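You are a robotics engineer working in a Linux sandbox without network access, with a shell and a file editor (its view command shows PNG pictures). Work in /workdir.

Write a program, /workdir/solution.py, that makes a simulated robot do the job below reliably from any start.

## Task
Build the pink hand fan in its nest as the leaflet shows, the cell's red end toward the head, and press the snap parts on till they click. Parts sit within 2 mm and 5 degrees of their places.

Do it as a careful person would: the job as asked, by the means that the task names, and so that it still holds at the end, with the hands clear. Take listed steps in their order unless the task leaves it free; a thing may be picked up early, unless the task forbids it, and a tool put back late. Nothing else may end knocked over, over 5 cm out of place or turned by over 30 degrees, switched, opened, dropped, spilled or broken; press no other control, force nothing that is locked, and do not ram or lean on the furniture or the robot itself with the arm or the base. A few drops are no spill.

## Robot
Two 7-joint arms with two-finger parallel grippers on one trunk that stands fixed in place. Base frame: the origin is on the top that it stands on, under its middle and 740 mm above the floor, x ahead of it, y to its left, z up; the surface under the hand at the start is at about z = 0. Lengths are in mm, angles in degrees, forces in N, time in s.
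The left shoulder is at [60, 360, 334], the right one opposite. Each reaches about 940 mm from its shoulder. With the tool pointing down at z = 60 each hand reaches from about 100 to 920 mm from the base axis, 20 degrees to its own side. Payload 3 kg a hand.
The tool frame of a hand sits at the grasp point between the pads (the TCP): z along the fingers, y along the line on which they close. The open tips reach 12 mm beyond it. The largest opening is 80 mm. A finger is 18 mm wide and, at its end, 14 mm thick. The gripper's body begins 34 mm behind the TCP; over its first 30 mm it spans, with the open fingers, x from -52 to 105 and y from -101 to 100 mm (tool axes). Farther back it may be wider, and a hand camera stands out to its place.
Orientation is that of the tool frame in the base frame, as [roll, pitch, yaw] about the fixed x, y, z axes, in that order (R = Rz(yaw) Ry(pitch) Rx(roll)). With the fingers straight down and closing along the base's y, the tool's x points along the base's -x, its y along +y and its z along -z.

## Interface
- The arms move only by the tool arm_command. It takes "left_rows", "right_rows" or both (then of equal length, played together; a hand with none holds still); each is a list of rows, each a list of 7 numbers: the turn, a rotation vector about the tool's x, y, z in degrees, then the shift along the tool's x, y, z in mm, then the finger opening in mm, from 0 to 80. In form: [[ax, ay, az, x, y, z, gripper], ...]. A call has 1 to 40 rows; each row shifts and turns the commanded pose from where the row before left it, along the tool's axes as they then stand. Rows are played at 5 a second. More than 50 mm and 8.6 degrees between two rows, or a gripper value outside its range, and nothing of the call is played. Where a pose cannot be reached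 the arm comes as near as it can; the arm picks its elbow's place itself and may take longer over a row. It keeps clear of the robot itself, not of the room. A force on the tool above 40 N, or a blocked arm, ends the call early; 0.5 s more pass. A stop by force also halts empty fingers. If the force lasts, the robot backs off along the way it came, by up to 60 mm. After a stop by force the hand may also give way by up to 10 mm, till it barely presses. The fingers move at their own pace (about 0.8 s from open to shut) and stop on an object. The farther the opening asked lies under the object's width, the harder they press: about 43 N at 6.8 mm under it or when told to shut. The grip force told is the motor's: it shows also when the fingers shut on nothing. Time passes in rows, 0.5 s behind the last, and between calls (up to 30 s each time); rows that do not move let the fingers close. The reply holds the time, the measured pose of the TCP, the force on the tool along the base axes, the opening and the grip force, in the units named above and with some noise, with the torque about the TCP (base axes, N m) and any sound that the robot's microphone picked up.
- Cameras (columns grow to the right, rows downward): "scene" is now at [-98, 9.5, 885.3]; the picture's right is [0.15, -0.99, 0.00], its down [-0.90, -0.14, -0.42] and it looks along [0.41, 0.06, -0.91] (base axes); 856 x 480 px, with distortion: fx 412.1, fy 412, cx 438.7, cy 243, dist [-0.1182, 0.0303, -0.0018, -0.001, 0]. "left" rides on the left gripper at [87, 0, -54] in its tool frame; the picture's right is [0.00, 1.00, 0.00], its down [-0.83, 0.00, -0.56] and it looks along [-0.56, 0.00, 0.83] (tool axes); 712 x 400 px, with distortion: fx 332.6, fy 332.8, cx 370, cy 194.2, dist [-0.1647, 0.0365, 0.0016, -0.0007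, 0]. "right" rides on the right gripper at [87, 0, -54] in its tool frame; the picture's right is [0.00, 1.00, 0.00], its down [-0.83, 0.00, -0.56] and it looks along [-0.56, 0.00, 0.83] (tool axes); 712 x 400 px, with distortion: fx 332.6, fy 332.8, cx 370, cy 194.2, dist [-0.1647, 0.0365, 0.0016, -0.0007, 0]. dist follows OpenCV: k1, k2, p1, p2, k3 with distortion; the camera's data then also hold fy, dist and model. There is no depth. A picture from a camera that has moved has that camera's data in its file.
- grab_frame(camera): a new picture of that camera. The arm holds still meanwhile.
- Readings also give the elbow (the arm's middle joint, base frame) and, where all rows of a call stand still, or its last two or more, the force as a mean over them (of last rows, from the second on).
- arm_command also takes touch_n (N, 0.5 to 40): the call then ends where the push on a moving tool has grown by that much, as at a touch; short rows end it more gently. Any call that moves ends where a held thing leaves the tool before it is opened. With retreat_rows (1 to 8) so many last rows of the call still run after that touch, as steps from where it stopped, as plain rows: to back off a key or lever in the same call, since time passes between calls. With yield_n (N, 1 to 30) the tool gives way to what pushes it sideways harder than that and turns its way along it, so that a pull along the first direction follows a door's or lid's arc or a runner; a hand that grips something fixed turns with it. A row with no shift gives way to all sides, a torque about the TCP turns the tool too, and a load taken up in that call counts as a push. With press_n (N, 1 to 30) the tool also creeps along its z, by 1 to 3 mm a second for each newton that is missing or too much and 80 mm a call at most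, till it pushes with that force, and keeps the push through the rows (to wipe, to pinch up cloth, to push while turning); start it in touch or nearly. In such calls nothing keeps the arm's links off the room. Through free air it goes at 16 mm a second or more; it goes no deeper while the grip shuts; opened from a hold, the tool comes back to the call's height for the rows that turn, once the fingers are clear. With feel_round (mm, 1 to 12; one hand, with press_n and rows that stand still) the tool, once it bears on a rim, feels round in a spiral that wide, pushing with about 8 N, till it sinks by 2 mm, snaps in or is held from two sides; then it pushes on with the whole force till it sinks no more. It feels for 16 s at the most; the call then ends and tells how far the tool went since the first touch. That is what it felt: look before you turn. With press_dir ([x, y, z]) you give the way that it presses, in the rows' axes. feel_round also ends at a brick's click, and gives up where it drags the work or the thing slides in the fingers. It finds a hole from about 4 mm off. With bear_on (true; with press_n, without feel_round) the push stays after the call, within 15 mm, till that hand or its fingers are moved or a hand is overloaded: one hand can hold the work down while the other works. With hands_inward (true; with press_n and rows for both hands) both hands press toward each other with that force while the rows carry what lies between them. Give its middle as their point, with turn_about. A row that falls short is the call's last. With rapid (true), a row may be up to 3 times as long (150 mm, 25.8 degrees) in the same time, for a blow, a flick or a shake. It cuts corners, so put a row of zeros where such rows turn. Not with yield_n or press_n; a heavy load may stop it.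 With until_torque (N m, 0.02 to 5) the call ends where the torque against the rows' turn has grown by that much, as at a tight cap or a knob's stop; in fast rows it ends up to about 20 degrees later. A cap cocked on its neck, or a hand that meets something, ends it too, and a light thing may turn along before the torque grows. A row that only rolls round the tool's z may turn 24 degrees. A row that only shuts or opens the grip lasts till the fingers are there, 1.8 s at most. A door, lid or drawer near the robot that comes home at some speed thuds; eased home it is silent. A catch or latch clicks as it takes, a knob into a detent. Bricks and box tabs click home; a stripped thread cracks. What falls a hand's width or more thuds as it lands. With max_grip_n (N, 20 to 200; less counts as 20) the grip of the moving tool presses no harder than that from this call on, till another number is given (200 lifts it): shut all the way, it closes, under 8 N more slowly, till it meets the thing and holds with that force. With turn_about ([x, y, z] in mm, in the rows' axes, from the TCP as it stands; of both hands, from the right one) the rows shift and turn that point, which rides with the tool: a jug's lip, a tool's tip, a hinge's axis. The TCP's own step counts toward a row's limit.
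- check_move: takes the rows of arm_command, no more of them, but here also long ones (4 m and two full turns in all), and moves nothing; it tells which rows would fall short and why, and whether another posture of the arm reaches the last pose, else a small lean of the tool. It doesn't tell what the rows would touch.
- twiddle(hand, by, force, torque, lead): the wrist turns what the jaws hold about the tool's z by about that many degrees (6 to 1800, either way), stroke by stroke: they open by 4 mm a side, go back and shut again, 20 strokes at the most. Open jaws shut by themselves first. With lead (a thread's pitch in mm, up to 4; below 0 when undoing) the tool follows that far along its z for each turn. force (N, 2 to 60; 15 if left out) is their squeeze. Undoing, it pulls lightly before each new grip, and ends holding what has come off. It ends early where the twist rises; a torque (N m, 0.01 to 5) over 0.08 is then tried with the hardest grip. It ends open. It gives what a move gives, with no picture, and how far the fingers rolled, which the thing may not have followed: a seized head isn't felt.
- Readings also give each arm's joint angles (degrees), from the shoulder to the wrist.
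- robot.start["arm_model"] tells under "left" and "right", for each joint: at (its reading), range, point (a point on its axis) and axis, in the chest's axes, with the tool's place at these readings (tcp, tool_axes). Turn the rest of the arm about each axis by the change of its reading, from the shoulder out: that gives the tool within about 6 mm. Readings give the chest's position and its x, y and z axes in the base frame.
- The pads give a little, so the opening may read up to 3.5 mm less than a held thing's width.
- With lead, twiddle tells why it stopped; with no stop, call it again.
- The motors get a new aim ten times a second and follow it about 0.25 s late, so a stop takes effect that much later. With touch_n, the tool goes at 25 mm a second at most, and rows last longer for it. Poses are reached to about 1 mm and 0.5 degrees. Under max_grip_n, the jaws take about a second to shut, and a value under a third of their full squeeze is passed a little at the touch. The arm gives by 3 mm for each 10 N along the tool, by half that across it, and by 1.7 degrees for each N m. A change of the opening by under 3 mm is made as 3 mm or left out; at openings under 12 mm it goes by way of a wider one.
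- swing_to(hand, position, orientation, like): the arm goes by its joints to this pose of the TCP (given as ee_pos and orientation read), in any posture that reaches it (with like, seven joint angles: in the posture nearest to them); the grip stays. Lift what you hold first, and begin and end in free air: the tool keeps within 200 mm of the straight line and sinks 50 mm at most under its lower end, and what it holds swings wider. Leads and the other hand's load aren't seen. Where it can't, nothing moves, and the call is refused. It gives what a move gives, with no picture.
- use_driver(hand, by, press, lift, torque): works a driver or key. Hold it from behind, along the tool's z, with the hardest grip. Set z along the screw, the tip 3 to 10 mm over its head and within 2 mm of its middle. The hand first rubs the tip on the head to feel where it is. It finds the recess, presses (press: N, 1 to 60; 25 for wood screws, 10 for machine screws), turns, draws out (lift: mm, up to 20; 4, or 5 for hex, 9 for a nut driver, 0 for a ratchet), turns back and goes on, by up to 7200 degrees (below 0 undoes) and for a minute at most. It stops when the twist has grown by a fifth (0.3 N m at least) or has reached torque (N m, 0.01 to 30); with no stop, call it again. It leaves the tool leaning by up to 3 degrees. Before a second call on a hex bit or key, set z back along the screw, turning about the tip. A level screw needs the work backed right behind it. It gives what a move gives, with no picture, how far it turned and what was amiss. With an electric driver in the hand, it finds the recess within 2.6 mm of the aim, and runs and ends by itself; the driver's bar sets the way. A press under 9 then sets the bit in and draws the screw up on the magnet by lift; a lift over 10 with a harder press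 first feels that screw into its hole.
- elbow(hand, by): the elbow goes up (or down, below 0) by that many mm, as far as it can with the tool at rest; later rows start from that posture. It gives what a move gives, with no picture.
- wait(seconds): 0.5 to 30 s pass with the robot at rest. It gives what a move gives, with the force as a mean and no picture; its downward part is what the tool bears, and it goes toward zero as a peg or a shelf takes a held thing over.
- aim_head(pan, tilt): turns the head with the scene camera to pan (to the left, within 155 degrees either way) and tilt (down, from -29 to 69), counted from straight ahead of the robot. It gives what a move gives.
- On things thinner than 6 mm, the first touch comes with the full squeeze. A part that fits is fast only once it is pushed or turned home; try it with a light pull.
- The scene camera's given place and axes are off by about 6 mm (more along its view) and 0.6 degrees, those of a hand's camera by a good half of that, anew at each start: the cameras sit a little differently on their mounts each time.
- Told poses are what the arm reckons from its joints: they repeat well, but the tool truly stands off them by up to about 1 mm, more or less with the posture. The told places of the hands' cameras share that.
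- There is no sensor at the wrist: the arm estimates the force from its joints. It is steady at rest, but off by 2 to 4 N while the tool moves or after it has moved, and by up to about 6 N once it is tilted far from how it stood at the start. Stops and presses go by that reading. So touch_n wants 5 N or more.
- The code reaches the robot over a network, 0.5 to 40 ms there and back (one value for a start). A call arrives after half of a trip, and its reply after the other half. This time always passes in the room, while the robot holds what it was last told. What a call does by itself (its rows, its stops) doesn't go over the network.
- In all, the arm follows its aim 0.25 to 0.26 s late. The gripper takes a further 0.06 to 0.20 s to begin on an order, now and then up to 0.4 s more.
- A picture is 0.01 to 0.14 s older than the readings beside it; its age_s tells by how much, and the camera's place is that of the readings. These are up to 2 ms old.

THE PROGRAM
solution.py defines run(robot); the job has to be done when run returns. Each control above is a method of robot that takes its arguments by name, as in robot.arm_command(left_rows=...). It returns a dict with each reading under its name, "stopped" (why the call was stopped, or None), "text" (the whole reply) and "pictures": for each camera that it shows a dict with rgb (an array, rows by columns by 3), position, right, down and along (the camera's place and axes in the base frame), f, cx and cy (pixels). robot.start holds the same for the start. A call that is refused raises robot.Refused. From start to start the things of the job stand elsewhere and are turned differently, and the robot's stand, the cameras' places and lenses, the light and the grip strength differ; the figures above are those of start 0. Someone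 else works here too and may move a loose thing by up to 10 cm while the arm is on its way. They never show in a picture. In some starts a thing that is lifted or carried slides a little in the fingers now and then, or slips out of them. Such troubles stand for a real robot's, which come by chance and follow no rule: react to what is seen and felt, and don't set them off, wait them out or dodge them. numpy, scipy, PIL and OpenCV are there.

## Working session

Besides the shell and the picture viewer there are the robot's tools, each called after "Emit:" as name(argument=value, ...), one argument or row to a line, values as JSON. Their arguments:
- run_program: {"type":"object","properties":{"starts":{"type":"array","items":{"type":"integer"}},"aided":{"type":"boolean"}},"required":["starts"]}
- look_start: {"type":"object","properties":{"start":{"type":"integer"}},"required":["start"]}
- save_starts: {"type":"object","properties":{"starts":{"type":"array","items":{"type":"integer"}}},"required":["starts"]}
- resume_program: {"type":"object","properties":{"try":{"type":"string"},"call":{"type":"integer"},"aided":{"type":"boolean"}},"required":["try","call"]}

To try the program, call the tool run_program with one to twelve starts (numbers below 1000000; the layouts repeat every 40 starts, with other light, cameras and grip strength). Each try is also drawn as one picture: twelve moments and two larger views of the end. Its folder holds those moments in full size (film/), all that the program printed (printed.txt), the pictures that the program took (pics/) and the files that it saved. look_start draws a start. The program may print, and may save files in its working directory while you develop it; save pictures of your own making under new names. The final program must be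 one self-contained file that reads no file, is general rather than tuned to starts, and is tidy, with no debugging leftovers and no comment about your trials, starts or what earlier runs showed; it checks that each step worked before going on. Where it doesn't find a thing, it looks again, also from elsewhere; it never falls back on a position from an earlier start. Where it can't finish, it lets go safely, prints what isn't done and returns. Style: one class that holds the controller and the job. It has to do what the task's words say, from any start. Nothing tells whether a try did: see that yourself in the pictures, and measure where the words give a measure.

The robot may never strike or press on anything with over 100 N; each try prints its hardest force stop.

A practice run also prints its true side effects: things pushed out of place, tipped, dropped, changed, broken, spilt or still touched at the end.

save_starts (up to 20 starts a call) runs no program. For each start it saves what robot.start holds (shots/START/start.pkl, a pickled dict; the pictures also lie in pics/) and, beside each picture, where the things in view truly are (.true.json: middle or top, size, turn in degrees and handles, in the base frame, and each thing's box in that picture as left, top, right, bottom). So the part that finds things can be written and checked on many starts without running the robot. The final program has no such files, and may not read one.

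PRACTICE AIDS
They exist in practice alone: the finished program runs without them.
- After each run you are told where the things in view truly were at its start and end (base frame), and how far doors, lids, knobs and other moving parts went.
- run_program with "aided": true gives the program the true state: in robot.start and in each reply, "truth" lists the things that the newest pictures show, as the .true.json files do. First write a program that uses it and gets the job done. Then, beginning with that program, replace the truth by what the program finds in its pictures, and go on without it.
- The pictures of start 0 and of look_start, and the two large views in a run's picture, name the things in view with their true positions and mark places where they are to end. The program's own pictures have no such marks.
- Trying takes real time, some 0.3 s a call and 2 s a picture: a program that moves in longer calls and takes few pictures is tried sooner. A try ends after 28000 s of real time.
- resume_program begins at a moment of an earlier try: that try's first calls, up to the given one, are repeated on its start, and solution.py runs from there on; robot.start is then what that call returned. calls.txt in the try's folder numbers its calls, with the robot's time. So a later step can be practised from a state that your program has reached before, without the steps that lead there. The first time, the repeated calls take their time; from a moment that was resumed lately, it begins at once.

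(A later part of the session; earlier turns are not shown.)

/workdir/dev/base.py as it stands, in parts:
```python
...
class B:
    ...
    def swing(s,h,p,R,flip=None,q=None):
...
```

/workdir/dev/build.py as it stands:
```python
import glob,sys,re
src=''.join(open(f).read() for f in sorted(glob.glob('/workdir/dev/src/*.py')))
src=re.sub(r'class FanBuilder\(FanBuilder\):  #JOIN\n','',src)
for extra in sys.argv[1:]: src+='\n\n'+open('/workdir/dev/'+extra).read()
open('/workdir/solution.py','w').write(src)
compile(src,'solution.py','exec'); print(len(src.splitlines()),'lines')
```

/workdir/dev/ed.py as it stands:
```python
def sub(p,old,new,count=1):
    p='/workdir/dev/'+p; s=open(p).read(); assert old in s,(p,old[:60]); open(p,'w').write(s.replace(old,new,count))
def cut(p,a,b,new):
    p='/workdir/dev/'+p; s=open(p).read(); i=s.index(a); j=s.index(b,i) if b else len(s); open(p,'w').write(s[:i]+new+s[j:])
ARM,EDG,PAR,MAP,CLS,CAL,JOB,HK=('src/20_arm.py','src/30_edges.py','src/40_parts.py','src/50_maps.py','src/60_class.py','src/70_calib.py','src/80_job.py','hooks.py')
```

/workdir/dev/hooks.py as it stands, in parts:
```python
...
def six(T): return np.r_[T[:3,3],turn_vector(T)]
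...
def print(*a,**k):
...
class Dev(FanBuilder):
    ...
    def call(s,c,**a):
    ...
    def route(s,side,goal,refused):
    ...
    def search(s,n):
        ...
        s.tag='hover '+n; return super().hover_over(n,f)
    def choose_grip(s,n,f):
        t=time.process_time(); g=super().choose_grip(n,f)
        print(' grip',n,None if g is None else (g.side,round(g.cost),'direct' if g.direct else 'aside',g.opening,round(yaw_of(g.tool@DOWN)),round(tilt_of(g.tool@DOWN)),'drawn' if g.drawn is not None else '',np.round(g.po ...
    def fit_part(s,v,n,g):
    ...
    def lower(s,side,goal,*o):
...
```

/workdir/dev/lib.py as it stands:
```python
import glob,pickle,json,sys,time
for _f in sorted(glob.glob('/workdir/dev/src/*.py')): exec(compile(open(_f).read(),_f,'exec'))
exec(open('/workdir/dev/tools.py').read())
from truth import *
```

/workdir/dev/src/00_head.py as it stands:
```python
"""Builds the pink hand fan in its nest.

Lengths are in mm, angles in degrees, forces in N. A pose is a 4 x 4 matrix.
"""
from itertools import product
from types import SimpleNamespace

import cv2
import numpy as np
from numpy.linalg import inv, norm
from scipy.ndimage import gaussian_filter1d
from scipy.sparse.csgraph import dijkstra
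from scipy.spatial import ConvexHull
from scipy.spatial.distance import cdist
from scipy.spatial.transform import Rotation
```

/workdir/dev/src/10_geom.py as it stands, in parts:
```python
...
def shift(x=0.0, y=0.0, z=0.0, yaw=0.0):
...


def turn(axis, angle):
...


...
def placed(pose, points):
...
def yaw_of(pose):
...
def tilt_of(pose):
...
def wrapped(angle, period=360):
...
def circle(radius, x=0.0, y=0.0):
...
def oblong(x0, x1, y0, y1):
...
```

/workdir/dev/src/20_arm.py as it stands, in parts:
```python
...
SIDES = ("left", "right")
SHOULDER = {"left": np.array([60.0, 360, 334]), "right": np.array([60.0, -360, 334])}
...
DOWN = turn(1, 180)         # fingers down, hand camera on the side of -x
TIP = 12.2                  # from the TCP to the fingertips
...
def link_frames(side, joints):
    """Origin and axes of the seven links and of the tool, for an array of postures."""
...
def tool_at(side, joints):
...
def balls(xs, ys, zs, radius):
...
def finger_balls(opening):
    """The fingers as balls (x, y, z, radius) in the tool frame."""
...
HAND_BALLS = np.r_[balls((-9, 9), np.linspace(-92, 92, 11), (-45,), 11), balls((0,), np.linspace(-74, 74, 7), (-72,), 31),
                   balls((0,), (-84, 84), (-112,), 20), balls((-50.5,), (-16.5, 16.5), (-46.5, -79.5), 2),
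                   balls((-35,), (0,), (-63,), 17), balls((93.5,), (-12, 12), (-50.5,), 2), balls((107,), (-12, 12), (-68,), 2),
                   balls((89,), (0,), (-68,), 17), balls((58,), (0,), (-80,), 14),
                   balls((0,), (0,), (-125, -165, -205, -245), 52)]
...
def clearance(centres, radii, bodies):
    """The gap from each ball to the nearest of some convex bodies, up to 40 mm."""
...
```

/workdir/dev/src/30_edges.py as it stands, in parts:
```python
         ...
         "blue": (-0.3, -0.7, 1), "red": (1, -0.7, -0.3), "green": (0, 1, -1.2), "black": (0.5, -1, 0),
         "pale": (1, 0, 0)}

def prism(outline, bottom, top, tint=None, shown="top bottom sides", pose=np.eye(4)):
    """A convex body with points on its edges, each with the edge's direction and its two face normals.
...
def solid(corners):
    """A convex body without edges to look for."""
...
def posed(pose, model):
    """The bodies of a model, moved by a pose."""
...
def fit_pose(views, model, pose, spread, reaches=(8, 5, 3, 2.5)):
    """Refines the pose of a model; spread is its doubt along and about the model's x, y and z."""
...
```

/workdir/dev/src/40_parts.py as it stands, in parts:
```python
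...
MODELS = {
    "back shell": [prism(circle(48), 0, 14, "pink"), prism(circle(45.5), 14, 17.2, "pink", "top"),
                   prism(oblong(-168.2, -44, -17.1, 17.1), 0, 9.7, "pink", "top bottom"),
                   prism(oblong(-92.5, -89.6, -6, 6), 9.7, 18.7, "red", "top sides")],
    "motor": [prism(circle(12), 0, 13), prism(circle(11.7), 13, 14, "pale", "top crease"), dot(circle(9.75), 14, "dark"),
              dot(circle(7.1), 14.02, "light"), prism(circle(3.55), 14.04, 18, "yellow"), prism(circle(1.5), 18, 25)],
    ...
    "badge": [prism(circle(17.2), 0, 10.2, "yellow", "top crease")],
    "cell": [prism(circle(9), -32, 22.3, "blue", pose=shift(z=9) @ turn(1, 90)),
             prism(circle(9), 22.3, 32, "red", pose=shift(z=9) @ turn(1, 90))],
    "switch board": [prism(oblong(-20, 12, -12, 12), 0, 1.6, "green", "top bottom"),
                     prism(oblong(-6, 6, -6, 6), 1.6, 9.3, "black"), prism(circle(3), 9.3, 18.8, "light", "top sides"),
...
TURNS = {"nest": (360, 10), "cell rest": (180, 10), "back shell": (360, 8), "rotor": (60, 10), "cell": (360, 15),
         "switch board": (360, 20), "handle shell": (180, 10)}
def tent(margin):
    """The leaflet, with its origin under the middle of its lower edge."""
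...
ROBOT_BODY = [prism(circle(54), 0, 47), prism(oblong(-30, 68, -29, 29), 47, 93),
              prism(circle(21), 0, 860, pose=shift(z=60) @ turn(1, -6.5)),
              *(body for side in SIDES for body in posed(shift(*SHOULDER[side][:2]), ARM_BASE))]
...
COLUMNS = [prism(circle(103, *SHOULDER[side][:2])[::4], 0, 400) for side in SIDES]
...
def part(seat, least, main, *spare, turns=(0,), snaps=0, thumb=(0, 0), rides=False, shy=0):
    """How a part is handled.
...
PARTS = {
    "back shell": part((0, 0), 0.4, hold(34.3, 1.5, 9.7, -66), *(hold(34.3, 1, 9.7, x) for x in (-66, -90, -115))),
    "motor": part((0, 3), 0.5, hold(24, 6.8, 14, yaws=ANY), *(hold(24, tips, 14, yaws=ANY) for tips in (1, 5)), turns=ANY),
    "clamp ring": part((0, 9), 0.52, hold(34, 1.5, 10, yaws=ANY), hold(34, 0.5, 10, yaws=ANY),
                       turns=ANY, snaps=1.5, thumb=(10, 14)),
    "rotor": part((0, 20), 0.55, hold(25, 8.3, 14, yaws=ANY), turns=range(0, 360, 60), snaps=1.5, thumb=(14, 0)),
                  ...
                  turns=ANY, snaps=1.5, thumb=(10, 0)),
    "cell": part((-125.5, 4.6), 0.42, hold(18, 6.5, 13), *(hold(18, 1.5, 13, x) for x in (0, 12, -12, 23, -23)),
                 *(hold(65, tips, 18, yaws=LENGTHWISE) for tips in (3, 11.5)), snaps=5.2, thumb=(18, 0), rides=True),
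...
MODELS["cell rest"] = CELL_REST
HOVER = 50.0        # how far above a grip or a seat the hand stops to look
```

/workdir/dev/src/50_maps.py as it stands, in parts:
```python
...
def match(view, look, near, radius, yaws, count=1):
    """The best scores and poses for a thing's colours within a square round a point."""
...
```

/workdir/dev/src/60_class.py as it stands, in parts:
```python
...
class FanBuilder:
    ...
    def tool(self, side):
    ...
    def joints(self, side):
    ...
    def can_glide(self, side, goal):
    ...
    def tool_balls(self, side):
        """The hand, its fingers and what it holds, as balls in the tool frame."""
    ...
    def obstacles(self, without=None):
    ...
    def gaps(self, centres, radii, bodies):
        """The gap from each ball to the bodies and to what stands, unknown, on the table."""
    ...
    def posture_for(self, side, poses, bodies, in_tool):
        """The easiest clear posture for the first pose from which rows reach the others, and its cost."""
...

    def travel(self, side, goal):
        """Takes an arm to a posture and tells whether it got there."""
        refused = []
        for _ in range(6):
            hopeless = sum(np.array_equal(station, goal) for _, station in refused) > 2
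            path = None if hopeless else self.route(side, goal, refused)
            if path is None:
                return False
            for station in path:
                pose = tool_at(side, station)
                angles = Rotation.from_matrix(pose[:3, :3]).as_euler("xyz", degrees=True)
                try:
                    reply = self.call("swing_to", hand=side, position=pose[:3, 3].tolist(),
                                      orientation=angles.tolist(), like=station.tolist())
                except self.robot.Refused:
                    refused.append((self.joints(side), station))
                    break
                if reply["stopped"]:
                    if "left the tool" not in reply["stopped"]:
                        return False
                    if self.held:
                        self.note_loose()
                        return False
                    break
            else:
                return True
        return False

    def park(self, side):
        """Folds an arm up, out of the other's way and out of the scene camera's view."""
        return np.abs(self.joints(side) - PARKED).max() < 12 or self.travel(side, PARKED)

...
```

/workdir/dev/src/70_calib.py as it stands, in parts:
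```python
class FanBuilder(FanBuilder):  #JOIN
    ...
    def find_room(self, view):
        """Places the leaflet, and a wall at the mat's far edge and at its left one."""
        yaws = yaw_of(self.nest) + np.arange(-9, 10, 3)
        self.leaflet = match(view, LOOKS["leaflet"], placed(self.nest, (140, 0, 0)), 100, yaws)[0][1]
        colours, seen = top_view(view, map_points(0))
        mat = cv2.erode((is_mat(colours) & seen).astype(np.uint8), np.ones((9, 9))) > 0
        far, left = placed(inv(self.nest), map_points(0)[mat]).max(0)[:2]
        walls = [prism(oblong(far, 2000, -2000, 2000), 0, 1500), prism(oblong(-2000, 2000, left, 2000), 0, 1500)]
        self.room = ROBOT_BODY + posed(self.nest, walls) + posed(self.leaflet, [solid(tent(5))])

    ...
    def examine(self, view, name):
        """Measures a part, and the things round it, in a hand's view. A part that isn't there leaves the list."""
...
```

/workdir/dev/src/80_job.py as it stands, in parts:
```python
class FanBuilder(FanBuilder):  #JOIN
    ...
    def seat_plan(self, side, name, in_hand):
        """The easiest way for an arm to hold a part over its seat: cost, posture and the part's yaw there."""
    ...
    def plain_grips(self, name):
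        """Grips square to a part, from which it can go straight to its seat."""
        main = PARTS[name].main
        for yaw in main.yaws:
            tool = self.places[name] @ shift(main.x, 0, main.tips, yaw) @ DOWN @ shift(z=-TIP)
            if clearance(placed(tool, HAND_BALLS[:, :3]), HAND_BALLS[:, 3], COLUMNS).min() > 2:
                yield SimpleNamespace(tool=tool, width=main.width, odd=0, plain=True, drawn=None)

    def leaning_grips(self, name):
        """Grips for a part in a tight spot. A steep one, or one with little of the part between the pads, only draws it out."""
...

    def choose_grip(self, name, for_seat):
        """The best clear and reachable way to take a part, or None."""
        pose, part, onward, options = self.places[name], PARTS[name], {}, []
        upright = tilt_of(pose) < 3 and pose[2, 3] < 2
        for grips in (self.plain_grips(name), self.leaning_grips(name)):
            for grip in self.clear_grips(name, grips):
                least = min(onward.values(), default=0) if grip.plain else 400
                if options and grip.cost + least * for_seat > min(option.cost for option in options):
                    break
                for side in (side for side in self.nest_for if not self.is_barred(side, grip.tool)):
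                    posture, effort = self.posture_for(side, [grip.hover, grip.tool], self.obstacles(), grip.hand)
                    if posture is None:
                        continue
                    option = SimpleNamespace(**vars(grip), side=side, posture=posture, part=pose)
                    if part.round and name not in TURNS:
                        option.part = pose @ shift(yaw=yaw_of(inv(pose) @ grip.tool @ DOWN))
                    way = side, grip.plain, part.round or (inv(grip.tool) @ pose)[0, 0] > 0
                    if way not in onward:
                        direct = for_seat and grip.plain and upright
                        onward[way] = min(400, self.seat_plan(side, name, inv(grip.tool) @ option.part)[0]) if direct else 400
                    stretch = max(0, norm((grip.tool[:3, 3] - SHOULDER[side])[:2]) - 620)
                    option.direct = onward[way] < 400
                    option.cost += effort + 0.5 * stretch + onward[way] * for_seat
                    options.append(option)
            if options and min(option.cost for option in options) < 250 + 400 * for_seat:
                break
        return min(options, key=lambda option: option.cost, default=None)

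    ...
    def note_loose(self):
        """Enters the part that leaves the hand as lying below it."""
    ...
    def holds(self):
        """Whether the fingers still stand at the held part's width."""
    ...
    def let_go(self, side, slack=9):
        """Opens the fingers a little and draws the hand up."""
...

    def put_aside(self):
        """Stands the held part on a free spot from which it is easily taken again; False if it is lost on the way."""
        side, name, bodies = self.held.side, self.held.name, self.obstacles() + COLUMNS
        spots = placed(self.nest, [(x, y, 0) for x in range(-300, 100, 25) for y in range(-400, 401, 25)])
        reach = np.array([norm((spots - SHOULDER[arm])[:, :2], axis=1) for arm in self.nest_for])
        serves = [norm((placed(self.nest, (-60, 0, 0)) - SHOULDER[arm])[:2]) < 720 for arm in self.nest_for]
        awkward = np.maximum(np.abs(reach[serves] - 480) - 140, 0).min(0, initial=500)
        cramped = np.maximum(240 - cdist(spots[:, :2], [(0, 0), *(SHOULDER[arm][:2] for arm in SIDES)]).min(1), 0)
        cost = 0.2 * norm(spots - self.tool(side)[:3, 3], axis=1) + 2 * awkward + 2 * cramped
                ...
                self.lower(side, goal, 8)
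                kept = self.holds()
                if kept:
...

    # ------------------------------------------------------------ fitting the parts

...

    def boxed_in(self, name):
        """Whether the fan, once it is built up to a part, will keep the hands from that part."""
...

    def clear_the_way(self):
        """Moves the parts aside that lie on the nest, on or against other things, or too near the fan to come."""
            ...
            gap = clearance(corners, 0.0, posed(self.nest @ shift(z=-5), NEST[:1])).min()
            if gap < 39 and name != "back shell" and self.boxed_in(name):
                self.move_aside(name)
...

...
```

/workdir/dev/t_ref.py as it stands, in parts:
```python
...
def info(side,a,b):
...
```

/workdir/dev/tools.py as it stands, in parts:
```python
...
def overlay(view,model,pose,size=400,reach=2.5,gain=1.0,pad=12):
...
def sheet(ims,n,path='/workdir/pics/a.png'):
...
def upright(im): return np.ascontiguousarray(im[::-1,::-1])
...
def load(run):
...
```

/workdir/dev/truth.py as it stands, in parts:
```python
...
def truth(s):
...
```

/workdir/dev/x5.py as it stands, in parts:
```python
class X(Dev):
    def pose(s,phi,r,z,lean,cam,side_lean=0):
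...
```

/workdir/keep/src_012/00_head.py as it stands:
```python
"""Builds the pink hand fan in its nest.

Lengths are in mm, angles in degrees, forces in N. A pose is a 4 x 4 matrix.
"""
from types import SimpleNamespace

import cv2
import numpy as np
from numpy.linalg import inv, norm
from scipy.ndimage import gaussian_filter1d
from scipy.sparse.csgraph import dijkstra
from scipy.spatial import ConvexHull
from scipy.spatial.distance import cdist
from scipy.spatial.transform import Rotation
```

```bash
cd /workdir/dev; ./tl 018 6 "===== handle" 32 175; sed -n 3,11p ../runs/018_start6/log.txt | cut -c1-250
```

```text
===== handle shell 467 680.7
 grip handle shell ('left', 209, 'direct', 49, 1, 0, '', [11, 17, 30, 149, 152, -18, -111]) 0.2
 fit handle shell [284.72 208.69   0.02] 1 tilt 0 0.89 80
 grip handle shell ('left', 208, 'direct', 49, 1, 0, '', [7, 18, 36, 150, 146, -19, -105]) 0.2
 gripped [ 0.23  0.14 -0.15  0.02] ('TRUE', [0.7, 0.2, 7.3], 0, 0)
 take True 480 33.6 31.8
  REFUSED swing_to left [255. -69. 126.] [ 67.   9.  -2. 143.   1.  28.  65.] it found no way there; nothing moved
  REFUSED swing_to left [255. -69.  86.] [ 66.  15.  -1. 143.   1.  22.  65.] it found no way there; nothing moved
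  REFUSED swing_to left [255. -69. 126.] [ 67.   9.  -2. 143.   1.  28.  65.] it found no way there; nothing moved
  REFUSED swing_to left [277. 139. 141.] [  34.   -2.   21.  152.  160.  -15. -103.] it found no way there; nothing moved
  REFUSED swing_to left [255. -69. 186.] [100.   1. -35. 142.   1.  37.  65.] it found no way there; nothing moved
  REFUSED swing_to left [323. 115. 240.] [ 41. -25.   2. 160.   1.  46.  65.] it found no way there; nothing moved
 insert False ([283.0, 209.0, 98.0], [89.0, 107.0], -88.0, 0)
  REFUSED swing_to left [343. 169.  76.] [  26.    8.   22.  162.   81.   -2. -135.] it found no way there; nothing moved
  route left [363. 156.  66.] 3 1 0.3
  swing left [304. 196. 136.] [ -26.   -0.   74.  153.  153.  -19. -139.] [ 15.   0. -15.   0.  -1.   0.   1.] None
  REFUSED swing_to left [343. 169.  76.] [  26.    8.   22.  162.   81.   -2. -135.] it found no way there; nothing moved
  REFUSED swing_to left [351. 148. 240.] [  34.  -25.    2.  160.    1.   46. -101.] it found no way there; nothing moved
  REFUSED swing_to left [351. 148. 240.] [  34.  -25.    2.  160.    1.   46. -138.] it found no way there; nothing moved
  REFUSED swing_to left [420. 347. 240.] [   0.  -25.    2.  160.    1.   46. -138.] it found no way there; nothing moved
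  REFUSED swing_to left [363. 156. 286.] [  34.  -29.   -0.  155.   -0.   54. -101.] it found no way there; nothing moved
  REFUSED swing_to left [413. 256.  66.] [  18.    8.   -1.  161.    0.   11. -119.] it found no way there; nothing moved
  REFUSED swing_to left [386. 241.  84.] [  18.    6.   16.  162.   81.    0. -157.] it found no way there; nothing moved
  swing left [304. 196. 136.] [ -28.   -1.   76.  153.  154.  -19. -139.] [ 17.   0. -17.   0.  -1.  -0.   1.] None
  REFUSED swing_to left [413. 256.  66.] [  18.    8.   -1.  161.    0.   11. -119.] it found no way there; nothing moved
  swing left [304. 196. 136.] [ -29.   -1.   77.  153.  154.  -19. -139.] [ 18.   0. -18.   0.  -1.  -0.   1.] None
  REFUSED swing_to left [413. 256.  66.] [  18.    8.   -1.  161.    0.   11. -119.] it found no way there; nothing moved
  REFUSED swing_to left [338. 131.  66.] [ 39.   8.   0. 162.  -1.  10. -95.] it found no way there; nothing moved
  REFUSED swing_to left [338. 131.  66.] [ 39.   8.   0. 162.  -1.  10. -95.] it found no way there; nothing moved
  REFUSED swing_to left [338. 131.  66.] [ 39.   8.   0. 162.  -1.  10. -95.] it found no way there; nothing moved
  REFUSED swing_to left [388. 206.  66.] [  26.    8.   -1.  162.   -0.   10. -155.] it found no way there; nothing moved
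  swing left [324. 158. 294.] [  36.  -25.   16.  150.  157.  -29. -199.] [11.  1. -8.  1. -9. -2. 10.] None
  swing right [296. -67. 105.] [  56.    1.   -5.  161.    0.   19. -129.] [-18.   0.  18.  -0.  -1.  -0.   0.] None
calib right [ 90.37  -2.32 -60.72 -26.39 -26.44  86.97] [363.12 -69.31  -0.07] [0.99 1.   1.12] 64.8
survey 42 shell(297,95) guard(347,331) rotor(321,-395) badge(533,-383) shell(287,211) rest(239,-235) ring(391,-281) motor(97,-103) button(89,-237) board(283,-321)
--- move aside switch board {'only_if_askew': True}
 grip switch board ('left', 93, 'aside', 27, -113, 0, '', [71, 49, 1, 84, -1, 46, -41]) 0.1
 fit switch board [ 344.08 -333.2     0.  ] 31 tilt 0 0.59 40
 grip switch board ('left', 86, 'aside', 27, -149, 0, '', [68, 56, 0, 72, 0, 52, -81]) 0.1
 fit switch board [ 343.6  -333.24    0.  ] -148 tilt 0 0.94 63
 grip switch board ('left', 78, 'aside', 27, -148, 0, '', [69, 56, -1, 72, 1, 52, -81]) 0.1
```

```bash
cd /workdir/dev; awk '$2>695 && $2<720' ../runs/018_start6/calls.txt | tr '\n' ';'; cat > x6.py <<'E'
def run(robot):
    side='left'; st=dict(robot.start); J=lambda: np.array(st[side+'_joint angles'],float)
    print('start',J(),st[side+'_ee_pos'],st[side+'_grip_width'])
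    def go(q):
        q=np.array(q,float); pose=tool_at(side,q); ang=Rotation.from_matrix(pose[:3,:3]).as_euler('xyz',degrees=True); t=st['time']
        try: r=robot.swing_to(hand=side,position=pose[:3,3].tolist(),orientation=ang.tolist(),like=q.tolist())
        except robot.Refused as e: print('R ',np.round(q),pose[:3,3]); return False
        st.update(r)
        print('ok',np.round(q),pose[:3,3],np.round(J()-q),round(r['time']-t,1),r['stopped'])
        if r['stopped']: raise RuntimeError(r['stopped'])
        return True
    S=J(); G=np.array([67,9,-2,143,1,28,65.])
    if go(G): return
    for f in np.linspace(0,1,17)[1:]: go(S+f*(G-S))
E
python build.py hooks.py x6.py; python - <<'E'
from t_ref import *
print(info('left',[7,18,36,150,146,-19,-105],[67,9,-2,143,1,28,65]))
E
```

```text
504 695.5 s wait;505 695.5 s grab_frame;506 696.7 s arm_command;507 697.6 s arm_command;508 699.3 s swing_to;509 712.8 s swing_to;510 715.3 s swing_to;511 716.6 s swing_to;512 718.2 s swing_to;1566 lines
{'dev': 115, 'sink': 2, 'rot': 21, 'total': 1, 'tilt': [1.0, 15.0, 21.0, 16.0, 0.0], 'dq': np.float64(170.0)}
```

```bash
cd /workdir/dev; python - <<'E'
s=open('x6.py').read()
s=s.replace("    if go(G): return\n","    low=link_frames(side,S+np.linspace(0,1,30)[:,None]*(G-S))[7][0][:,2].min(); print('lowest',low)\n    if low<90 or go(G): return\n")
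open('x6.py','w').write(s)
E
python build.py hooks.py x6.py
```

```text
1567 lines
```

Emit:
resume_program(
  try="018_start6",
  call=508,
  aided=true,
)

```text
start 6: the program ran to its end; ended at 712 s after 17 calls; force stops 0; side effects: hf cover is still touched; picture: runs/021_start6/film.png
truly, at the start (base frame, mm): fan back shell middle [244.0, 68.0, 10.0], turned -63.0 degrees; small fan motor middle [97.0, -104.0, 13.0], turned -176.0 degrees; switch board middle [286.0, -319.0, 10.0], turned 119.0 degrees; motor clamp ring middle [391.0, -281.0, 5.0], turned 158.0 degrees; six-bladed rotor middle [322.0, -397.0, 7.0], turned -91.0 degrees; front guard middle [345.0, 330.0, 16.0], turned 65.0 degrees; guard badge middle [536.0, -385.0, 5.0], turned -79.0 degrees; handle shell middle [284.0, 209.0, 9.0], turned -89.0 degrees; push button middle [89.0, -238.0, 5.0], turned 168.0 degrees; hand fan leaflet middle [550.0, -62.0, 133.0], turned -89.0 degrees; unfinished fan middle [331.0, -563.0, 34.0], turned -93.0 degrees; unfinished fan middle [416.0, -647.0, 34.0], turned -87.0 degrees; unfinished fan middle [416.0, -728.0, 34.0], turned -92.0 degrees; unfinished fan middle [241.0, -649.0, 34.0], turned -85.0 degrees; cell rest middle [238.0, -235.0, 9.0], turned -90.0 degrees; unfinished fan middle [241.0, -722.0, 34.0], turned -94.0 degrees
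truly, at the end (base frame, mm): fan back shell middle [304.0, -70.0, 20.0], turned -90.0 degrees; switch board middle [292.0, -70.0, 34.0], turned -90.0 degrees; motor clamp ring middle [364.0, -70.0, 24.0], turned 158.0 degrees; six-bladed rotor middle [364.0, -70.0, 37.0], turned 91.0 degrees; front guard middle [364.0, -70.0, 40.0], turned 26.0 degrees; guard badge middle [364.0, -70.0, 53.0], turned -119.0 degrees; rechargeable cell middle [238.0, -70.0, 25.0], turned -88.0 degrees; handle shell middle [260.0, -68.0, 118.0], turned -89.0 degrees; push button middle [89.0, -238.0, 5.0], turned 168.0 degrees; cell rest middle [238.0, -235.0, 9.0], turned -90.0 degrees; hand fan leaflet middle [550.0, -62.0, 133.0], turned -89.0 degrees
```

```bash
cd /workdir; ls runs | tail -2; cat runs/021*/log.txt | cut -c1-200
```

```text
020_start38
021_start6
start [  -8.7   12.7   49.5  148.9  156.7  -24.7 -117. ] [284.7, 208.4, 106.1] 33.6
lowest 100.89067189557832
R  [ 67.   9.  -2. 143.   1.  28.  65.] [260.04 -67.58 125.93]
ok [  -4.   12.   46.  149.  147.  -21. -106.] [313.5  201.92 101.93] [ 2. -0. -2. -0.  2.  0. -2.] 1.0 None
ok [  1.  12.  43. 148. 137. -18. -94.] [340.68 189.18 100.81] [ 4. -0. -4. -1.  4.  0. -4.] 1.0 None
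ok [  5.  12.  40. 148. 128. -15. -83.] [364.33 170.25 102.12] [ 0.  0. -1. -0.  1. -0. -2.] 1.0 None
ok [ 10.  12.  37. 147. 118. -12. -72.] [383.1  146.2  105.27] [ 2.  0. -3. -2.  7.  0. -7.] 1.0 None
ok [ 15.  12.  33. 147. 108.  -8. -60.] [396.   118.38 109.62] [ 1. -0. -1.  0.  0.  0. -0.] 1.1 None
ok [ 20.  11.  30. 147.  98.  -5. -49.] [402.47  88.32 114.55] [ 0. -0. -0.  0. -1.  0.  1.] 1.0 None
ok [ 24.  11.  27. 146.  89.  -2. -37.] [402.39  57.67 119.48] [ 0. -0. -0.  0. -1. -0.  1.] 0.9 None
ok [ 29.  11.  24. 146.  79.   2. -26.] [396.1   28.01 123.92] [-2.  0.  2.  0. -1. -1.  1.] 1.0 None
ok [ 34.  11.  21. 146.  69.   5. -15.] [384.35   0.77 127.49] [-0. -0.  0. -0.  0.  0. -0.] 1.1 None
ok [ 39.  10.  17. 145.  59.   8.  -3.] [368.24 -22.85 129.93] [-2.  0.  2. -0.  1. -1. -1.] 1.0 None
ok [ 43.  10.  14. 145.  50.  12.   8.] [349.13 -41.98 131.15] [-2. -0.  2.  0. -1.  0.  1.] 1.0 None
ok [ 48.  10.  11. 144.  40.  15.  20.] [328.52 -56.16 131.21] [-3. -0.  3.  0. -1. -0.  0.] 1.0 None
ok [ 53.  10.   8. 144.  30.  18.  31.] [307.94 -65.31 130.31] [-3.  0.  3.  0. -1. -0.  1.] 1.0 None
ok [ 58.   9.   4. 144.  20.  21.  42.] [288.88 -69.74 128.8 ] [ 0.  0. -0.  0.  0. -0. -0.] 1.0 None
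ok [ 62.   9.   1. 143.  11.  25.  54.] [272.58 -70.17 127.16] [-1.  0.  1. -0.  0. -0. -0.] 1.0 None
ok [ 67.   9.  -2. 143.   1.  28.  65.] [260.04 -67.58 125.93] [-2.  0.  2. -0. -0. -0.  0.] 1.0 None
```

```bash
cd /workdir/dev
python - <<'E'
from ed import *
cut(CLS,'    def travel(self','    def park(self','''    def swing(self, side, goal):
        """Swings an arm to a posture, in shorter legs where the controller finds no way for a long one.

        Returns the last reply, or None where even a short leg is refused.
        """
        pose = tool_at(side, goal)
        angles = Rotation.from_matrix(pose[:3, :3]).as_euler("xyz", degrees=True)
        try:
            return self.call("swing_to", hand=side, position=pose[:3, 3].tolist(), orientation=angles.tolist(),
                             like=goal.tolist())
        except self.robot.Refused:
            start = self.joints(side)
        if norm(np.r_[goal[0] + goal[2] - start[0] - start[2], (goal - start)[[1, 3, 4, 5, 6]]]) < 20:
            return None
        reply = self.swing(side, (start + goal) / 2)
        moved = norm(self.joints(side) - start) > 3
        return reply if reply is None or reply["stopped"] else self.swing(side, goal) if moved else None

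    def travel(self, side, goal):
        """Takes an arm to a posture and tells whether it got there."""
        refused = []
        for _ in range(5):
            hopeless = sum(np.array_equal(station, goal) for _, station in refused) > 1
            path = None if hopeless else self.route(side, goal, refused)
            if path is None:
                return False
            for station in path:
                reply = self.swing(side, station)
                if reply is None:
                    refused.append((self.joints(side), station))
                    break
                if reply["stopped"]:
                    if "left the tool" not in reply["stopped"]:
                        return False
                    if self.held:
                        self.note_loose()
                        return False
                    break
            else:
                return True
        return False

''')
sub(CAL,'''"""Places the leaflet, and a wall at the mat's far edge and at its left one."""''','''"""Places the leaflet, the next station's leaflet, and a wall at the mat's far edge and at its left one."""''')
sub(CAL,'''        self.room = ROBOT_BODY + posed(self.nest, walls) + posed(self.leaflet, [solid(tent(5))])''',
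'''        leaflets = posed(self.leaflet, [solid(tent(5))]) + posed(self.nest @ shift(100, -900), [solid(tent(25))])
        self.room = ROBOT_BODY + posed(self.nest, walls) + leaflets''')
sub(PAR,'part((-125.5, 4.6)','part((-126.6, 4.6)')
cut(JOB,'    def put_aside(self','    # ------------------------------------------------------------ fitting','''    def is_handy(self, name, places):
        """Whether, with the loose things at these places, a part can go straight to its seat when its turn comes."""
        now = self.built, self.places
        self.built, self.places = list(PARTS)[:list(PARTS).index(name)], places
        grip = self.choose_grip(name, True, leaning=False)
        self.built, self.places = now
        return grip is not None and grip.direct and grip.cost < 450

    def free_spots(self):
        """Postures and tool poses that stand the held part on the mat, first those from which it is handy."""
        side, name, main = self.held.side, self.held.name, PARTS[self.held.name].main
        bodies, in_tool = self.obstacles() + COLUMNS, self.tool_balls(side)
        spots = placed(self.nest, [(x, y, 0) for x in range(-300, 100, 25) for y in range(-500, 401, 25)])
        spots = spots[self.gaps(spots + (0, 0, 5), 35.0, bodies) > 0]
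        awkward = {arm: 2 * np.maximum(np.abs(norm((spots - SHOULDER[arm])[:, :2], axis=1) - 480) - 140, 0) for arm in SIDES}
        onward = [awkward[arm] + min(400, self.seat_plan(arm, name, inv(main_grip(name, yaw)))[0])
                  for arm in self.nest_for for yaw in main.yaws[:2]]
        cramped = np.maximum(240 - cdist(spots[:, :2], [(0, 0), *(SHOULDER[arm][:2] for arm in SIDES)]).min(1), 0)
        cost = 0.2 * norm(spots - self.tool(side)[:3, 3], axis=1) + np.min(onward, 0) + awkward[side] / 2 + 2 * cramped
        hand = np.r_[HAND_BALLS + (0, 0, 0, 8), finger_balls(main.width + 16) + (0, 0, 0, 14)]
        ground = balls(range(-180, 71, 10), range(-60, 61, 10), (3,), 10)
        around = np.r_[ground[clearance(ground[:, :3], 7.0, MODELS[name]) < 0],
                       np.c_[placed(main_grip(name, 0), hand[:, :3]), hand[:, 3]]]
        order, unhandy = np.argsort(cost), []
        for first in range(0, len(order), 8):
            options = []
            for i, yaw in product(order[first:first + 8], yaw_of(self.nest) + np.arange(0, 360, 45)):
                pose = shift(*spots[i], yaw) @ shift(-main.x)
                if self.gaps(placed(pose, around[:, :3]), around[:, 3], bodies).min() > 0:
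                    goal = pose @ inv(self.held.pose)
                    posture, effort = self.posture_for(side, [shift(z=HOVER) @ goal, goal], bodies, in_tool)
                    options += [(cost[i] + effort, pose, posture, goal)] * (posture is not None)
            for _, pose, posture, goal in sorted(options, key=lambda option: option[0])[:5]:
                if len(unhandy) < 40 and self.is_handy(name, {**self.places, name: pose}):
                    yield posture, goal
                else:
                    unhandy.append((posture, goal))
        yield from unhandy

    def put_aside(self):
        """Stands the held part on a free spot of the mat; False if it is lost on the way."""
        side, name = self.held.side, self.held.name
        for posture, goal in islice(self.free_spots(), 12):
            arrived = self.travel(side, posture)
            if not self.holds():
                return False
            if arrived and self.can_glide(side, goal):
                self.lower(side, goal, 8)
                kept = self.holds()
                if kept:
                    self.note_loose()
                self.let_go(side, 14)
                return kept
        raise RuntimeError(f"there is no room to set the {name} down")

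''')
sub('src/00_head.py','import product','import islice, product')
sub(PAR,'''HOVER = 50.0        # how far above a grip or a seat the hand stops to look
''','''HOVER = 50.0        # how far above a grip or a seat the hand stops to look


def main_grip(name, yaw):
    """The tool's pose, in a part's frame, for the hold that serves to fit it."""
    main = PARTS[name].main
    return shift(main.x, 0, main.tips, yaw) @ DOWN @ shift(z=-TIP)
''')
sub(JOB,"tool = self.places[name] @ shift(main.x, 0, main.tips, yaw) @ DOWN @ shift(z=-TIP)","tool = self.places[name] @ main_grip(name, yaw)")
sub(JOB,"def choose_grip(self, name, for_seat):","def choose_grip(self, name, for_seat, leaning=True):")
sub(JOB,"for grips in (self.plain_grips(name), self.leaning_grips(name)):","for grips in (self.plain_grips(name), self.leaning_grips(name) if leaning else ()):")
cut(JOB,'    def boxed_in(self','    def clear_the_way','')
sub(JOB,'''name != "back shell" and self.boxed_in(name):''','''name != "back shell" and not self.is_handy(name, {name: self.places[name]}):''')
sub(HK,'''    def choose_grip(s,n,f):
        t=time.process_time(); g=super().choose_grip(n,f)
''','''    def choose_grip(s,n,f,leaning=True):
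        t=time.process_time(); g=super().choose_grip(n,f,leaning)
        if not leaning: print(' handy?',n,np.round(s.places[n][:2,3]),round(yaw_of(s.places[n])),g and (g.side,round(g.cost),g.direct)); return g
''')
E
python - <<'E'
from lib import *
ims=[]
for run,k in (('018_start33',(0,1,3)),('018_start21',(0,3)),('018_start6',(0,1)),('018_start37',(0,-1))):
    S=[v for v in load(run) if v.tag=='hover cell' and v.camera!='scene']; print(run,len(S))
    for i in k:
        v=S[i]; t=v.truth['cell']; print(t['centre'],t['yaw'],t['tilt'],t['foot_top_z'])
        best=max((fit_pose([v],MODELS['cell'],shift(*t['centre'][:2],t['centre'][2]-9,t['yaw']+90+f)@turn(1,s*t['tilt']),[2,2,1,.01,2,3]) for f in (0,) for s in (1,-1)),key=lambda f:f.count)
        print('  ',six(best.pose),round(best.share,2),best.count); ims.append(upright(overlay(v,MODELS['cell'],best.pose,400,gain=1.2)))
sheet(ims,3)
E
```

```text
018_start33 6
[210.0, -264.0, 14.0] -5.0 79 [3.0, 25.0]
   [ 210.34 -263.27    2.11  -56.44   59.73   69.9 ] 0.24 26
[210.0, -264.0, 14.0] -5.0 79 [3.0, 25.0]
   [ 210.26 -263.54    2.08  -57.16   60.53   69.54] 0.22 24
[210.0, -264.0, 14.0] -5.0 79 [3.0, 25.0]
   [ 210.61 -263.26    2.62  -57.2    58.47   68.4 ] 0.26 28
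018_start21 8
[366.0, 577.0, 9.0] 134.0 34 [-4.0, 21.0]
   [ 365.    576.12   -2.28   32.66   13.33 -133.06] 0.23 26
[363.0, 580.0, 9.0] 135.0 34 [-4.0, 21.0]
   [ 361.94  578.93    1.9   -26.64  -11.47 -133.84] 0.24 26
018_start6 3
[383.0, -470.0, 9.0] -180.0 35 [-3.0, 22.0]
   [ 383.3  -474.15    0.23   16.87   16.82  -88.74] 0.37 39
[412.0, -470.0, 9.0] -180.0 34 [-4.0, 21.0]
   [ 412.77 -474.27   -0.28   16.33   16.44  -89.16] 0.37 39
018_start37 3
[358.0, -249.0, 9.0] -9.0 0 [0.0, 18.0]
   [ 358.34 -249.07   -0.13    0.45   -0.52   81.14] 0.74 82
[287.0, 29.0, 29.0] -88.0 17 [12.0, 46.0]
   [289.68  29.15  20.9    0.53 -12.65  -0.08] 0.74 81
```

View /workdir/pics/a.png

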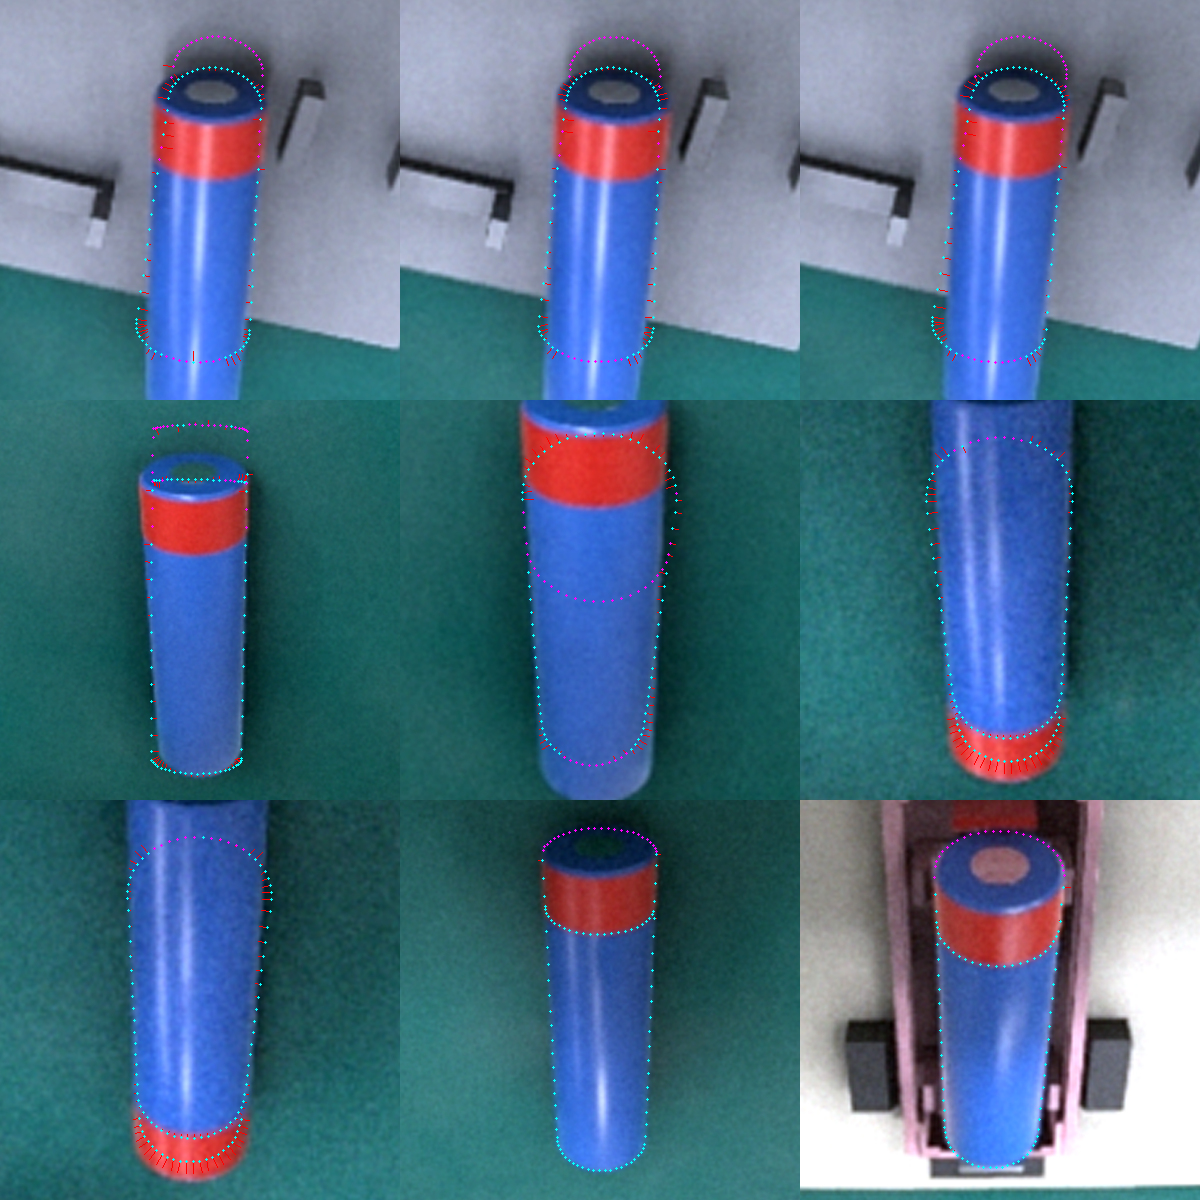

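```bash
cd /workdir/dev; python - <<'E'
from ed import *
cut(PAR,'    "cell": [prism(circle(9), -32','    "switch board": [prism(oblong(-20','''    "cell": [prism(circle(9), *ends, tint, pose=shift(z=9) @ turn(1, 90))
             for ends, tint in (((-32, 22.3), "blue"), ((22.3, 31.2), "red"), ((31.2, 32), "blue"))],
''')
E
cat > t_fit.py <<'E'
from lib import *
import re
def shots(pattern,runs):
    for run in runs:
        for i,v in enumerate(load(run)):
            m=re.match('hover (.*)',v.tag)
            if m and v.camera!='scene' and not v.held and re.search(pattern,m[1]) and m[1] in v.truth: yield run,i,m[1],v
if __name__=='__main__':
  runs=sorted(r.split('/')[-2] for k in sys.argv[2:] for r in glob.glob(f'/workdir/runs/{k}*/shots.pkl'))
  for run,i,name,v in shots(sys.argv[1],runs):
    b=FanBuilder.__new__(FanBuilder); b.nest=v.nest; b.fan=v.fan; b.built=v.built; b.places=dict(v.places); b.misled=[]; b.carve=lambda v:0; b.room=[]
    if name not in b.places: continue
    fits=[]; f0=b.fit_part
    def fp(*a): f=f0(*a); fits.append(f); return f
    b.fit_part=fp; t0=time.time(); ok=b.examine(v,name); t=v.truth[name]
    if ok:
        p=b.places[name]; mid=np.concatenate([x.corners for x in MODELS[name]]); c=placed(p,(mid.max(0)+mid.min(0))/2); f=[f for f in fits if f.pose is p or np.allclose(f.pose,p)][-1]
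        e=c-t['centre']; bad=norm(e[:2])>3 or abs(e[2])>2
        print(run,i,name,'z',t['centre'][2],'tilt',t['tilt'],round(tilt_of(p)),'err',e.round(1),round(wrapped(yaw_of(p)-t['yaw']-90)) if name in TURNS else '',round(f.share,2),f.count,'%.1fs'%(time.time()-t0),'<<<<' if bad else '')
    else: print(run,i,name,'NOT FOUND',t['centre'],[(round(f.share,2),f.count) for f in fits])
E
python t_fit.py cell 018 | cut -c1-130
```

```text
018_start14 13 cell z 12.0 tilt 13 5 err [0.1 0.4 1. ] 2 0.86 110 0.5s 
018_start14 35 cell NOT FOUND [189.0, -145.0, 9.0] [(np.float64(0.37), np.int64(39))]
018_start17 13 cell z 19.0 tilt 0 7 err [-0.6  3.1  3.2] 6 0.57 94 0.4s <<<<
018_start17 14 cell z 19.0 tilt 0 3 err [-0.5  0.2 -0.9] 0 0.77 83 0.4s 
018_start17 36 cell z 9.0 tilt 34 0 err [ 0.   0.5 -0. ] 0 0.67 73 0.3s 
018_start20 13 cell z 9.0 tilt 0 0 err [-0.2 -0.6 -0. ] 0 0.66 72 0.4s 
018_start20 35 cell z 9.0 tilt 0 0 err [-0.1 -0.1 -0. ] 0 0.57 61 0.4s 
018_start21 37 cell z 9.0 tilt 34 0 err [-0.6 -0.7 -0. ] 1 0.84 107 0.4s 
018_start21 38 cell z 9.0 tilt 34 0 err [-0.7 -0.4 -0. ] 0 0.8 101 0.4s 
018_start21 39 cell z 9.0 tilt 34 0 err [-0.4 -0.4 -0. ] 0 0.8 102 0.4s 
018_start21 40 cell z 9.0 tilt 34 0 err [-0.7 -0.7 -0. ] 0 0.8 103 0.4s 
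018_start21 41 cell z 9.0 tilt 34 0 err [-1.1 -0.8 -0. ] 0 0.82 105 0.4s 
018_start21 42 cell z 9.0 tilt 34 0 err [-0.7  0.1 -0. ] 0 0.8 103 0.4s 
018_start21 43 cell z 9.0 tilt 34 0 err [-1.2 -0.1 -0. ] 0 0.81 103 0.3s 
018_start21 44 cell z 9.0 tilt 34 0 err [-0.4 -0.8 -0. ] 0 0.76 97 0.4s 
018_start25 13 cell z 9.0 tilt 0 0 err [ 0.2 -0.4 -0. ] 0 0.87 108 0.4s 
018_start25 38 cell NOT FOUND [384.0, -92.0, 9.0] [(np.float64(0.49), np.int64(53))]
018_start28 13 cell z 9.0 tilt 0 0 err [-0.1 -0.3 -0. ] 0 0.77 105 0.4s 
018_start32 15 cell z 9.0 tilt 0 0 err [-0.   0.3 -0. ] 0 0.63 81 0.4s 
018_start32 16 cell z 9.0 tilt 0 0 err [ 0.6  0.7 -0. ] 0 0.84 107 0.4s 
018_start33 13 cell z 14.0 tilt 79 1 err [ 0.1  0.  -0.2] 1 0.9 115 0.4s 
018_start33 14 cell z 14.0 tilt 79 0 err [ 0.1 -0.4 -0.2] 1 0.94 120 0.4s 
018_start33 15 cell z 14.0 tilt 79 1 err [ 0.1 -0.5 -0.3] 1 0.91 116 0.4s 
018_start33 36 cell z 14.0 tilt 79 0 err [ 0.3 -0.5 -0.6] 1 0.94 120 0.4s 
018_start33 37 cell z 14.0 tilt 79 0 err [ 0.1 -0.6 -0.8] 1 0.92 118 0.4s 
018_start33 38 cell z 14.0 tilt 79 1 err [ 0.1 -0.2 -0.4] 1 0.91 116 0.4s 
018_start35 13 cell z 9.0 tilt 9 0 err [-0.5 -1.5 -0. ] 0 0.78 101 0.4s 
018_start35 34 cell NOT FOUND [394.0, -207.0, 9.0] [(np.float64(0.49), np.int64(53))]
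018_start37 13 cell z 9.0 tilt 0 0 err [ 0.4  0.2 -0. ] 0 0.84 107 0.4s 
018_start37 43 cell z 9.0 tilt 0 0 err [ 0.4  0.3 -0. ] 0 0.84 107 0.4s 
018_start37 46 cell z 29.0 tilt 17 13 err [1.2 0.1 1.1] -2 0.85 109 0.3s 
018_start6 46 cell z 9.0 tilt 35 0 err [ 0.4  0.2 -0. ] 0 0.65 71 0.4s 
018_start6 48 cell z 9.0 tilt 34 0 err [ 0.7  0.1 -0. ] 0 0.53 58 0.4s 
018_start6 50 cell z 9.0 tilt 34 0 err [ 0.9 -0.3 -0. ] 0 0.63 67 0.4s 
018_start7 13 cell z 19.0 tilt 0 3 err [ 0.4 -2.   0.9] 3 0.63 82 0.4s 
018_start7 14 cell z 19.0 tilt 0 2 err [ 0.9 -1.5 -0.9] 0 0.77 83 0.4s 
018_start7 36 cell z 9.0 tilt 34 0 err [-0.3 -0.8 -0. ] 0 0.59 63 0.4s 
```

```bash
cd /workdir/dev; python - <<'E'
from ed import *
cut(PAR,'    "cell": [prism(circle(9), *ends','    "switch board": [prism(oblong(-20','''    "cell": [prism(circle(9), -32, 22.3, "blue", pose=shift(z=9) @ turn(1, 90)),
             prism(circle(9), 22.3, 31.8, "purple", pose=shift(z=9) @ turn(1, 90))],
''')
sub(EDG,'''"pale": (1, 0, 0)}''','''"pale": (1, 0, 0), "purple": (0.55, -1.1, 0.55)}''')
E
python t_fit.py cell 018 | cut -c1-130
```

```text
018_start14 13 cell z 12.0 tilt 13 4 err [0.2 1.  2. ] 2 0.93 102 0.4s 
018_start14 35 cell z 9.0 tilt 11 0 err [-0.8 -0.1 -0. ] 0 0.97 105 0.3s 
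018_start17 13 cell z 19.0 tilt 0 1 err [-0.5  0.5  0.3] 1 0.85 96 0.3s 
018_start17 14 cell z 19.0 tilt 0 1 err [-0.8  0.2 -0.6] 0 0.93 100 0.3s 
018_start17 36 cell z 9.0 tilt 34 0 err [ 0.1  0.5 -0. ] 0 0.9 98 0.3s 
018_start20 13 cell z 9.0 tilt 0 0 err [-0.2 -0.5 -0. ] 0 0.87 96 0.3s 
018_start20 35 cell z 9.0 tilt 0 0 err [-0.2 -0.2 -0. ] 0 0.87 96 0.3s 
018_start21 37 cell z 9.0 tilt 34 0 err [-0.4 -0.5 -0. ] 1 0.61 67 0.3s 
018_start21 38 cell z 9.0 tilt 34 0 err [-0.3 -0.1 -0. ] 0 0.57 63 0.3s 
018_start21 39 cell z 9.0 tilt 34 0 err [-0.3 -0.3 -0. ] 0 0.65 72 0.3s 
018_start21 40 cell z 9.0 tilt 34 0 err [-0.6 -0.6 -0. ] 0 0.64 70 0.3s 
018_start21 41 cell z 9.0 tilt 34 0 err [-1.  -0.7 -0. ] 0 0.64 70 0.3s 
018_start21 42 cell z 9.0 tilt 34 0 err [-0.6  0.3 -0. ] 1 0.62 68 0.3s 
018_start21 43 cell z 9.0 tilt 34 0 err [-1.  0. -0.] 0 0.63 69 0.3s 
018_start21 44 cell z 9.0 tilt 34 0 err [-0.3 -0.7 -0. ] 0 0.64 70 0.3s 
018_start25 13 cell z 9.0 tilt 0 0 err [ 0.1 -0.4 -0. ] 0 0.82 90 0.3s 
018_start25 38 cell NOT FOUND [384.0, -92.0, 9.0] [(np.float64(0.29), np.int64(32))]
018_start28 13 cell z 9.0 tilt 0 0 err [-1.  -0.4 -0. ] -1 0.68 76 0.3s 
018_start32 15 cell z 9.0 tilt 0 0 err [-0.2  0.3 -0. ] 0 0.81 89 0.3s 
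018_start32 16 cell z 9.0 tilt 0 0 err [ 0.4  0.7 -0. ] 0 0.68 75 0.3s 
018_start33 13 cell z 14.0 tilt 79 1 err [ 0.  -1.5 -1.6] 1 0.78 87 0.4s 
018_start33 14 cell z 14.0 tilt 79 0 err [ 0.1 -1.8 -1.4] 1 0.77 86 0.3s 
018_start33 15 cell z 14.0 tilt 79 0 err [-0.  -2.  -1.7] 1 0.77 85 0.4s 
018_start33 36 cell z 14.0 tilt 79 0 err [ 0.1 -4.  -5. ] 1 0.65 72 0.4s <<<<
018_start33 37 cell z 14.0 tilt 79 1 err [ 0.1 -1.3 -1.2] 1 0.81 90 0.3s 
018_start33 38 cell z 14.0 tilt 79 0 err [ 0.  -1.9 -1.9] 1 0.78 87 0.3s 
018_start35 13 cell z 9.0 tilt 9 0 err [-0.5 -1.2 -0. ] 0 0.66 73 0.4s 
018_start35 34 cell z 9.0 tilt 56 0 err [-0.  -0.1 -0. ] 0 0.9 98 0.3s 
018_start37 13 cell z 9.0 tilt 0 0 err [ 0.3 -0.2 -0. ] 0 0.68 76 0.4s 
018_start37 43 cell z 9.0 tilt 0 0 err [ 0.4 -0.1 -0. ] 0 0.67 74 0.4s 
018_start37 46 cell z 29.0 tilt 17 13 err [1.  0.1 1.2] -2 0.8 88 0.3s 
018_start6 46 cell z 9.0 tilt 35 0 err [ 0.4  0.8 -0. ] 0 0.97 107 0.3s 
018_start6 48 cell z 9.0 tilt 34 0 err [ 0.7  1.  -0. ] 0 0.89 98 0.3s 
018_start6 50 cell z 9.0 tilt 34 0 err [ 0.6 -0.3 -0. ] 0 0.94 102 0.3s 
018_start7 13 cell z 19.0 tilt 0 1 err [ 1.  -2.   0.2] 1 0.82 90 0.3s 
018_start7 14 cell z 19.0 tilt 0 1 err [ 1.  -1.8 -0.7] 0 0.94 103 0.3s 
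018_start7 36 cell z 9.0 tilt 34 0 err [-0.3 -1.6 -0. ] 0 0.93 100 0.3s 
```

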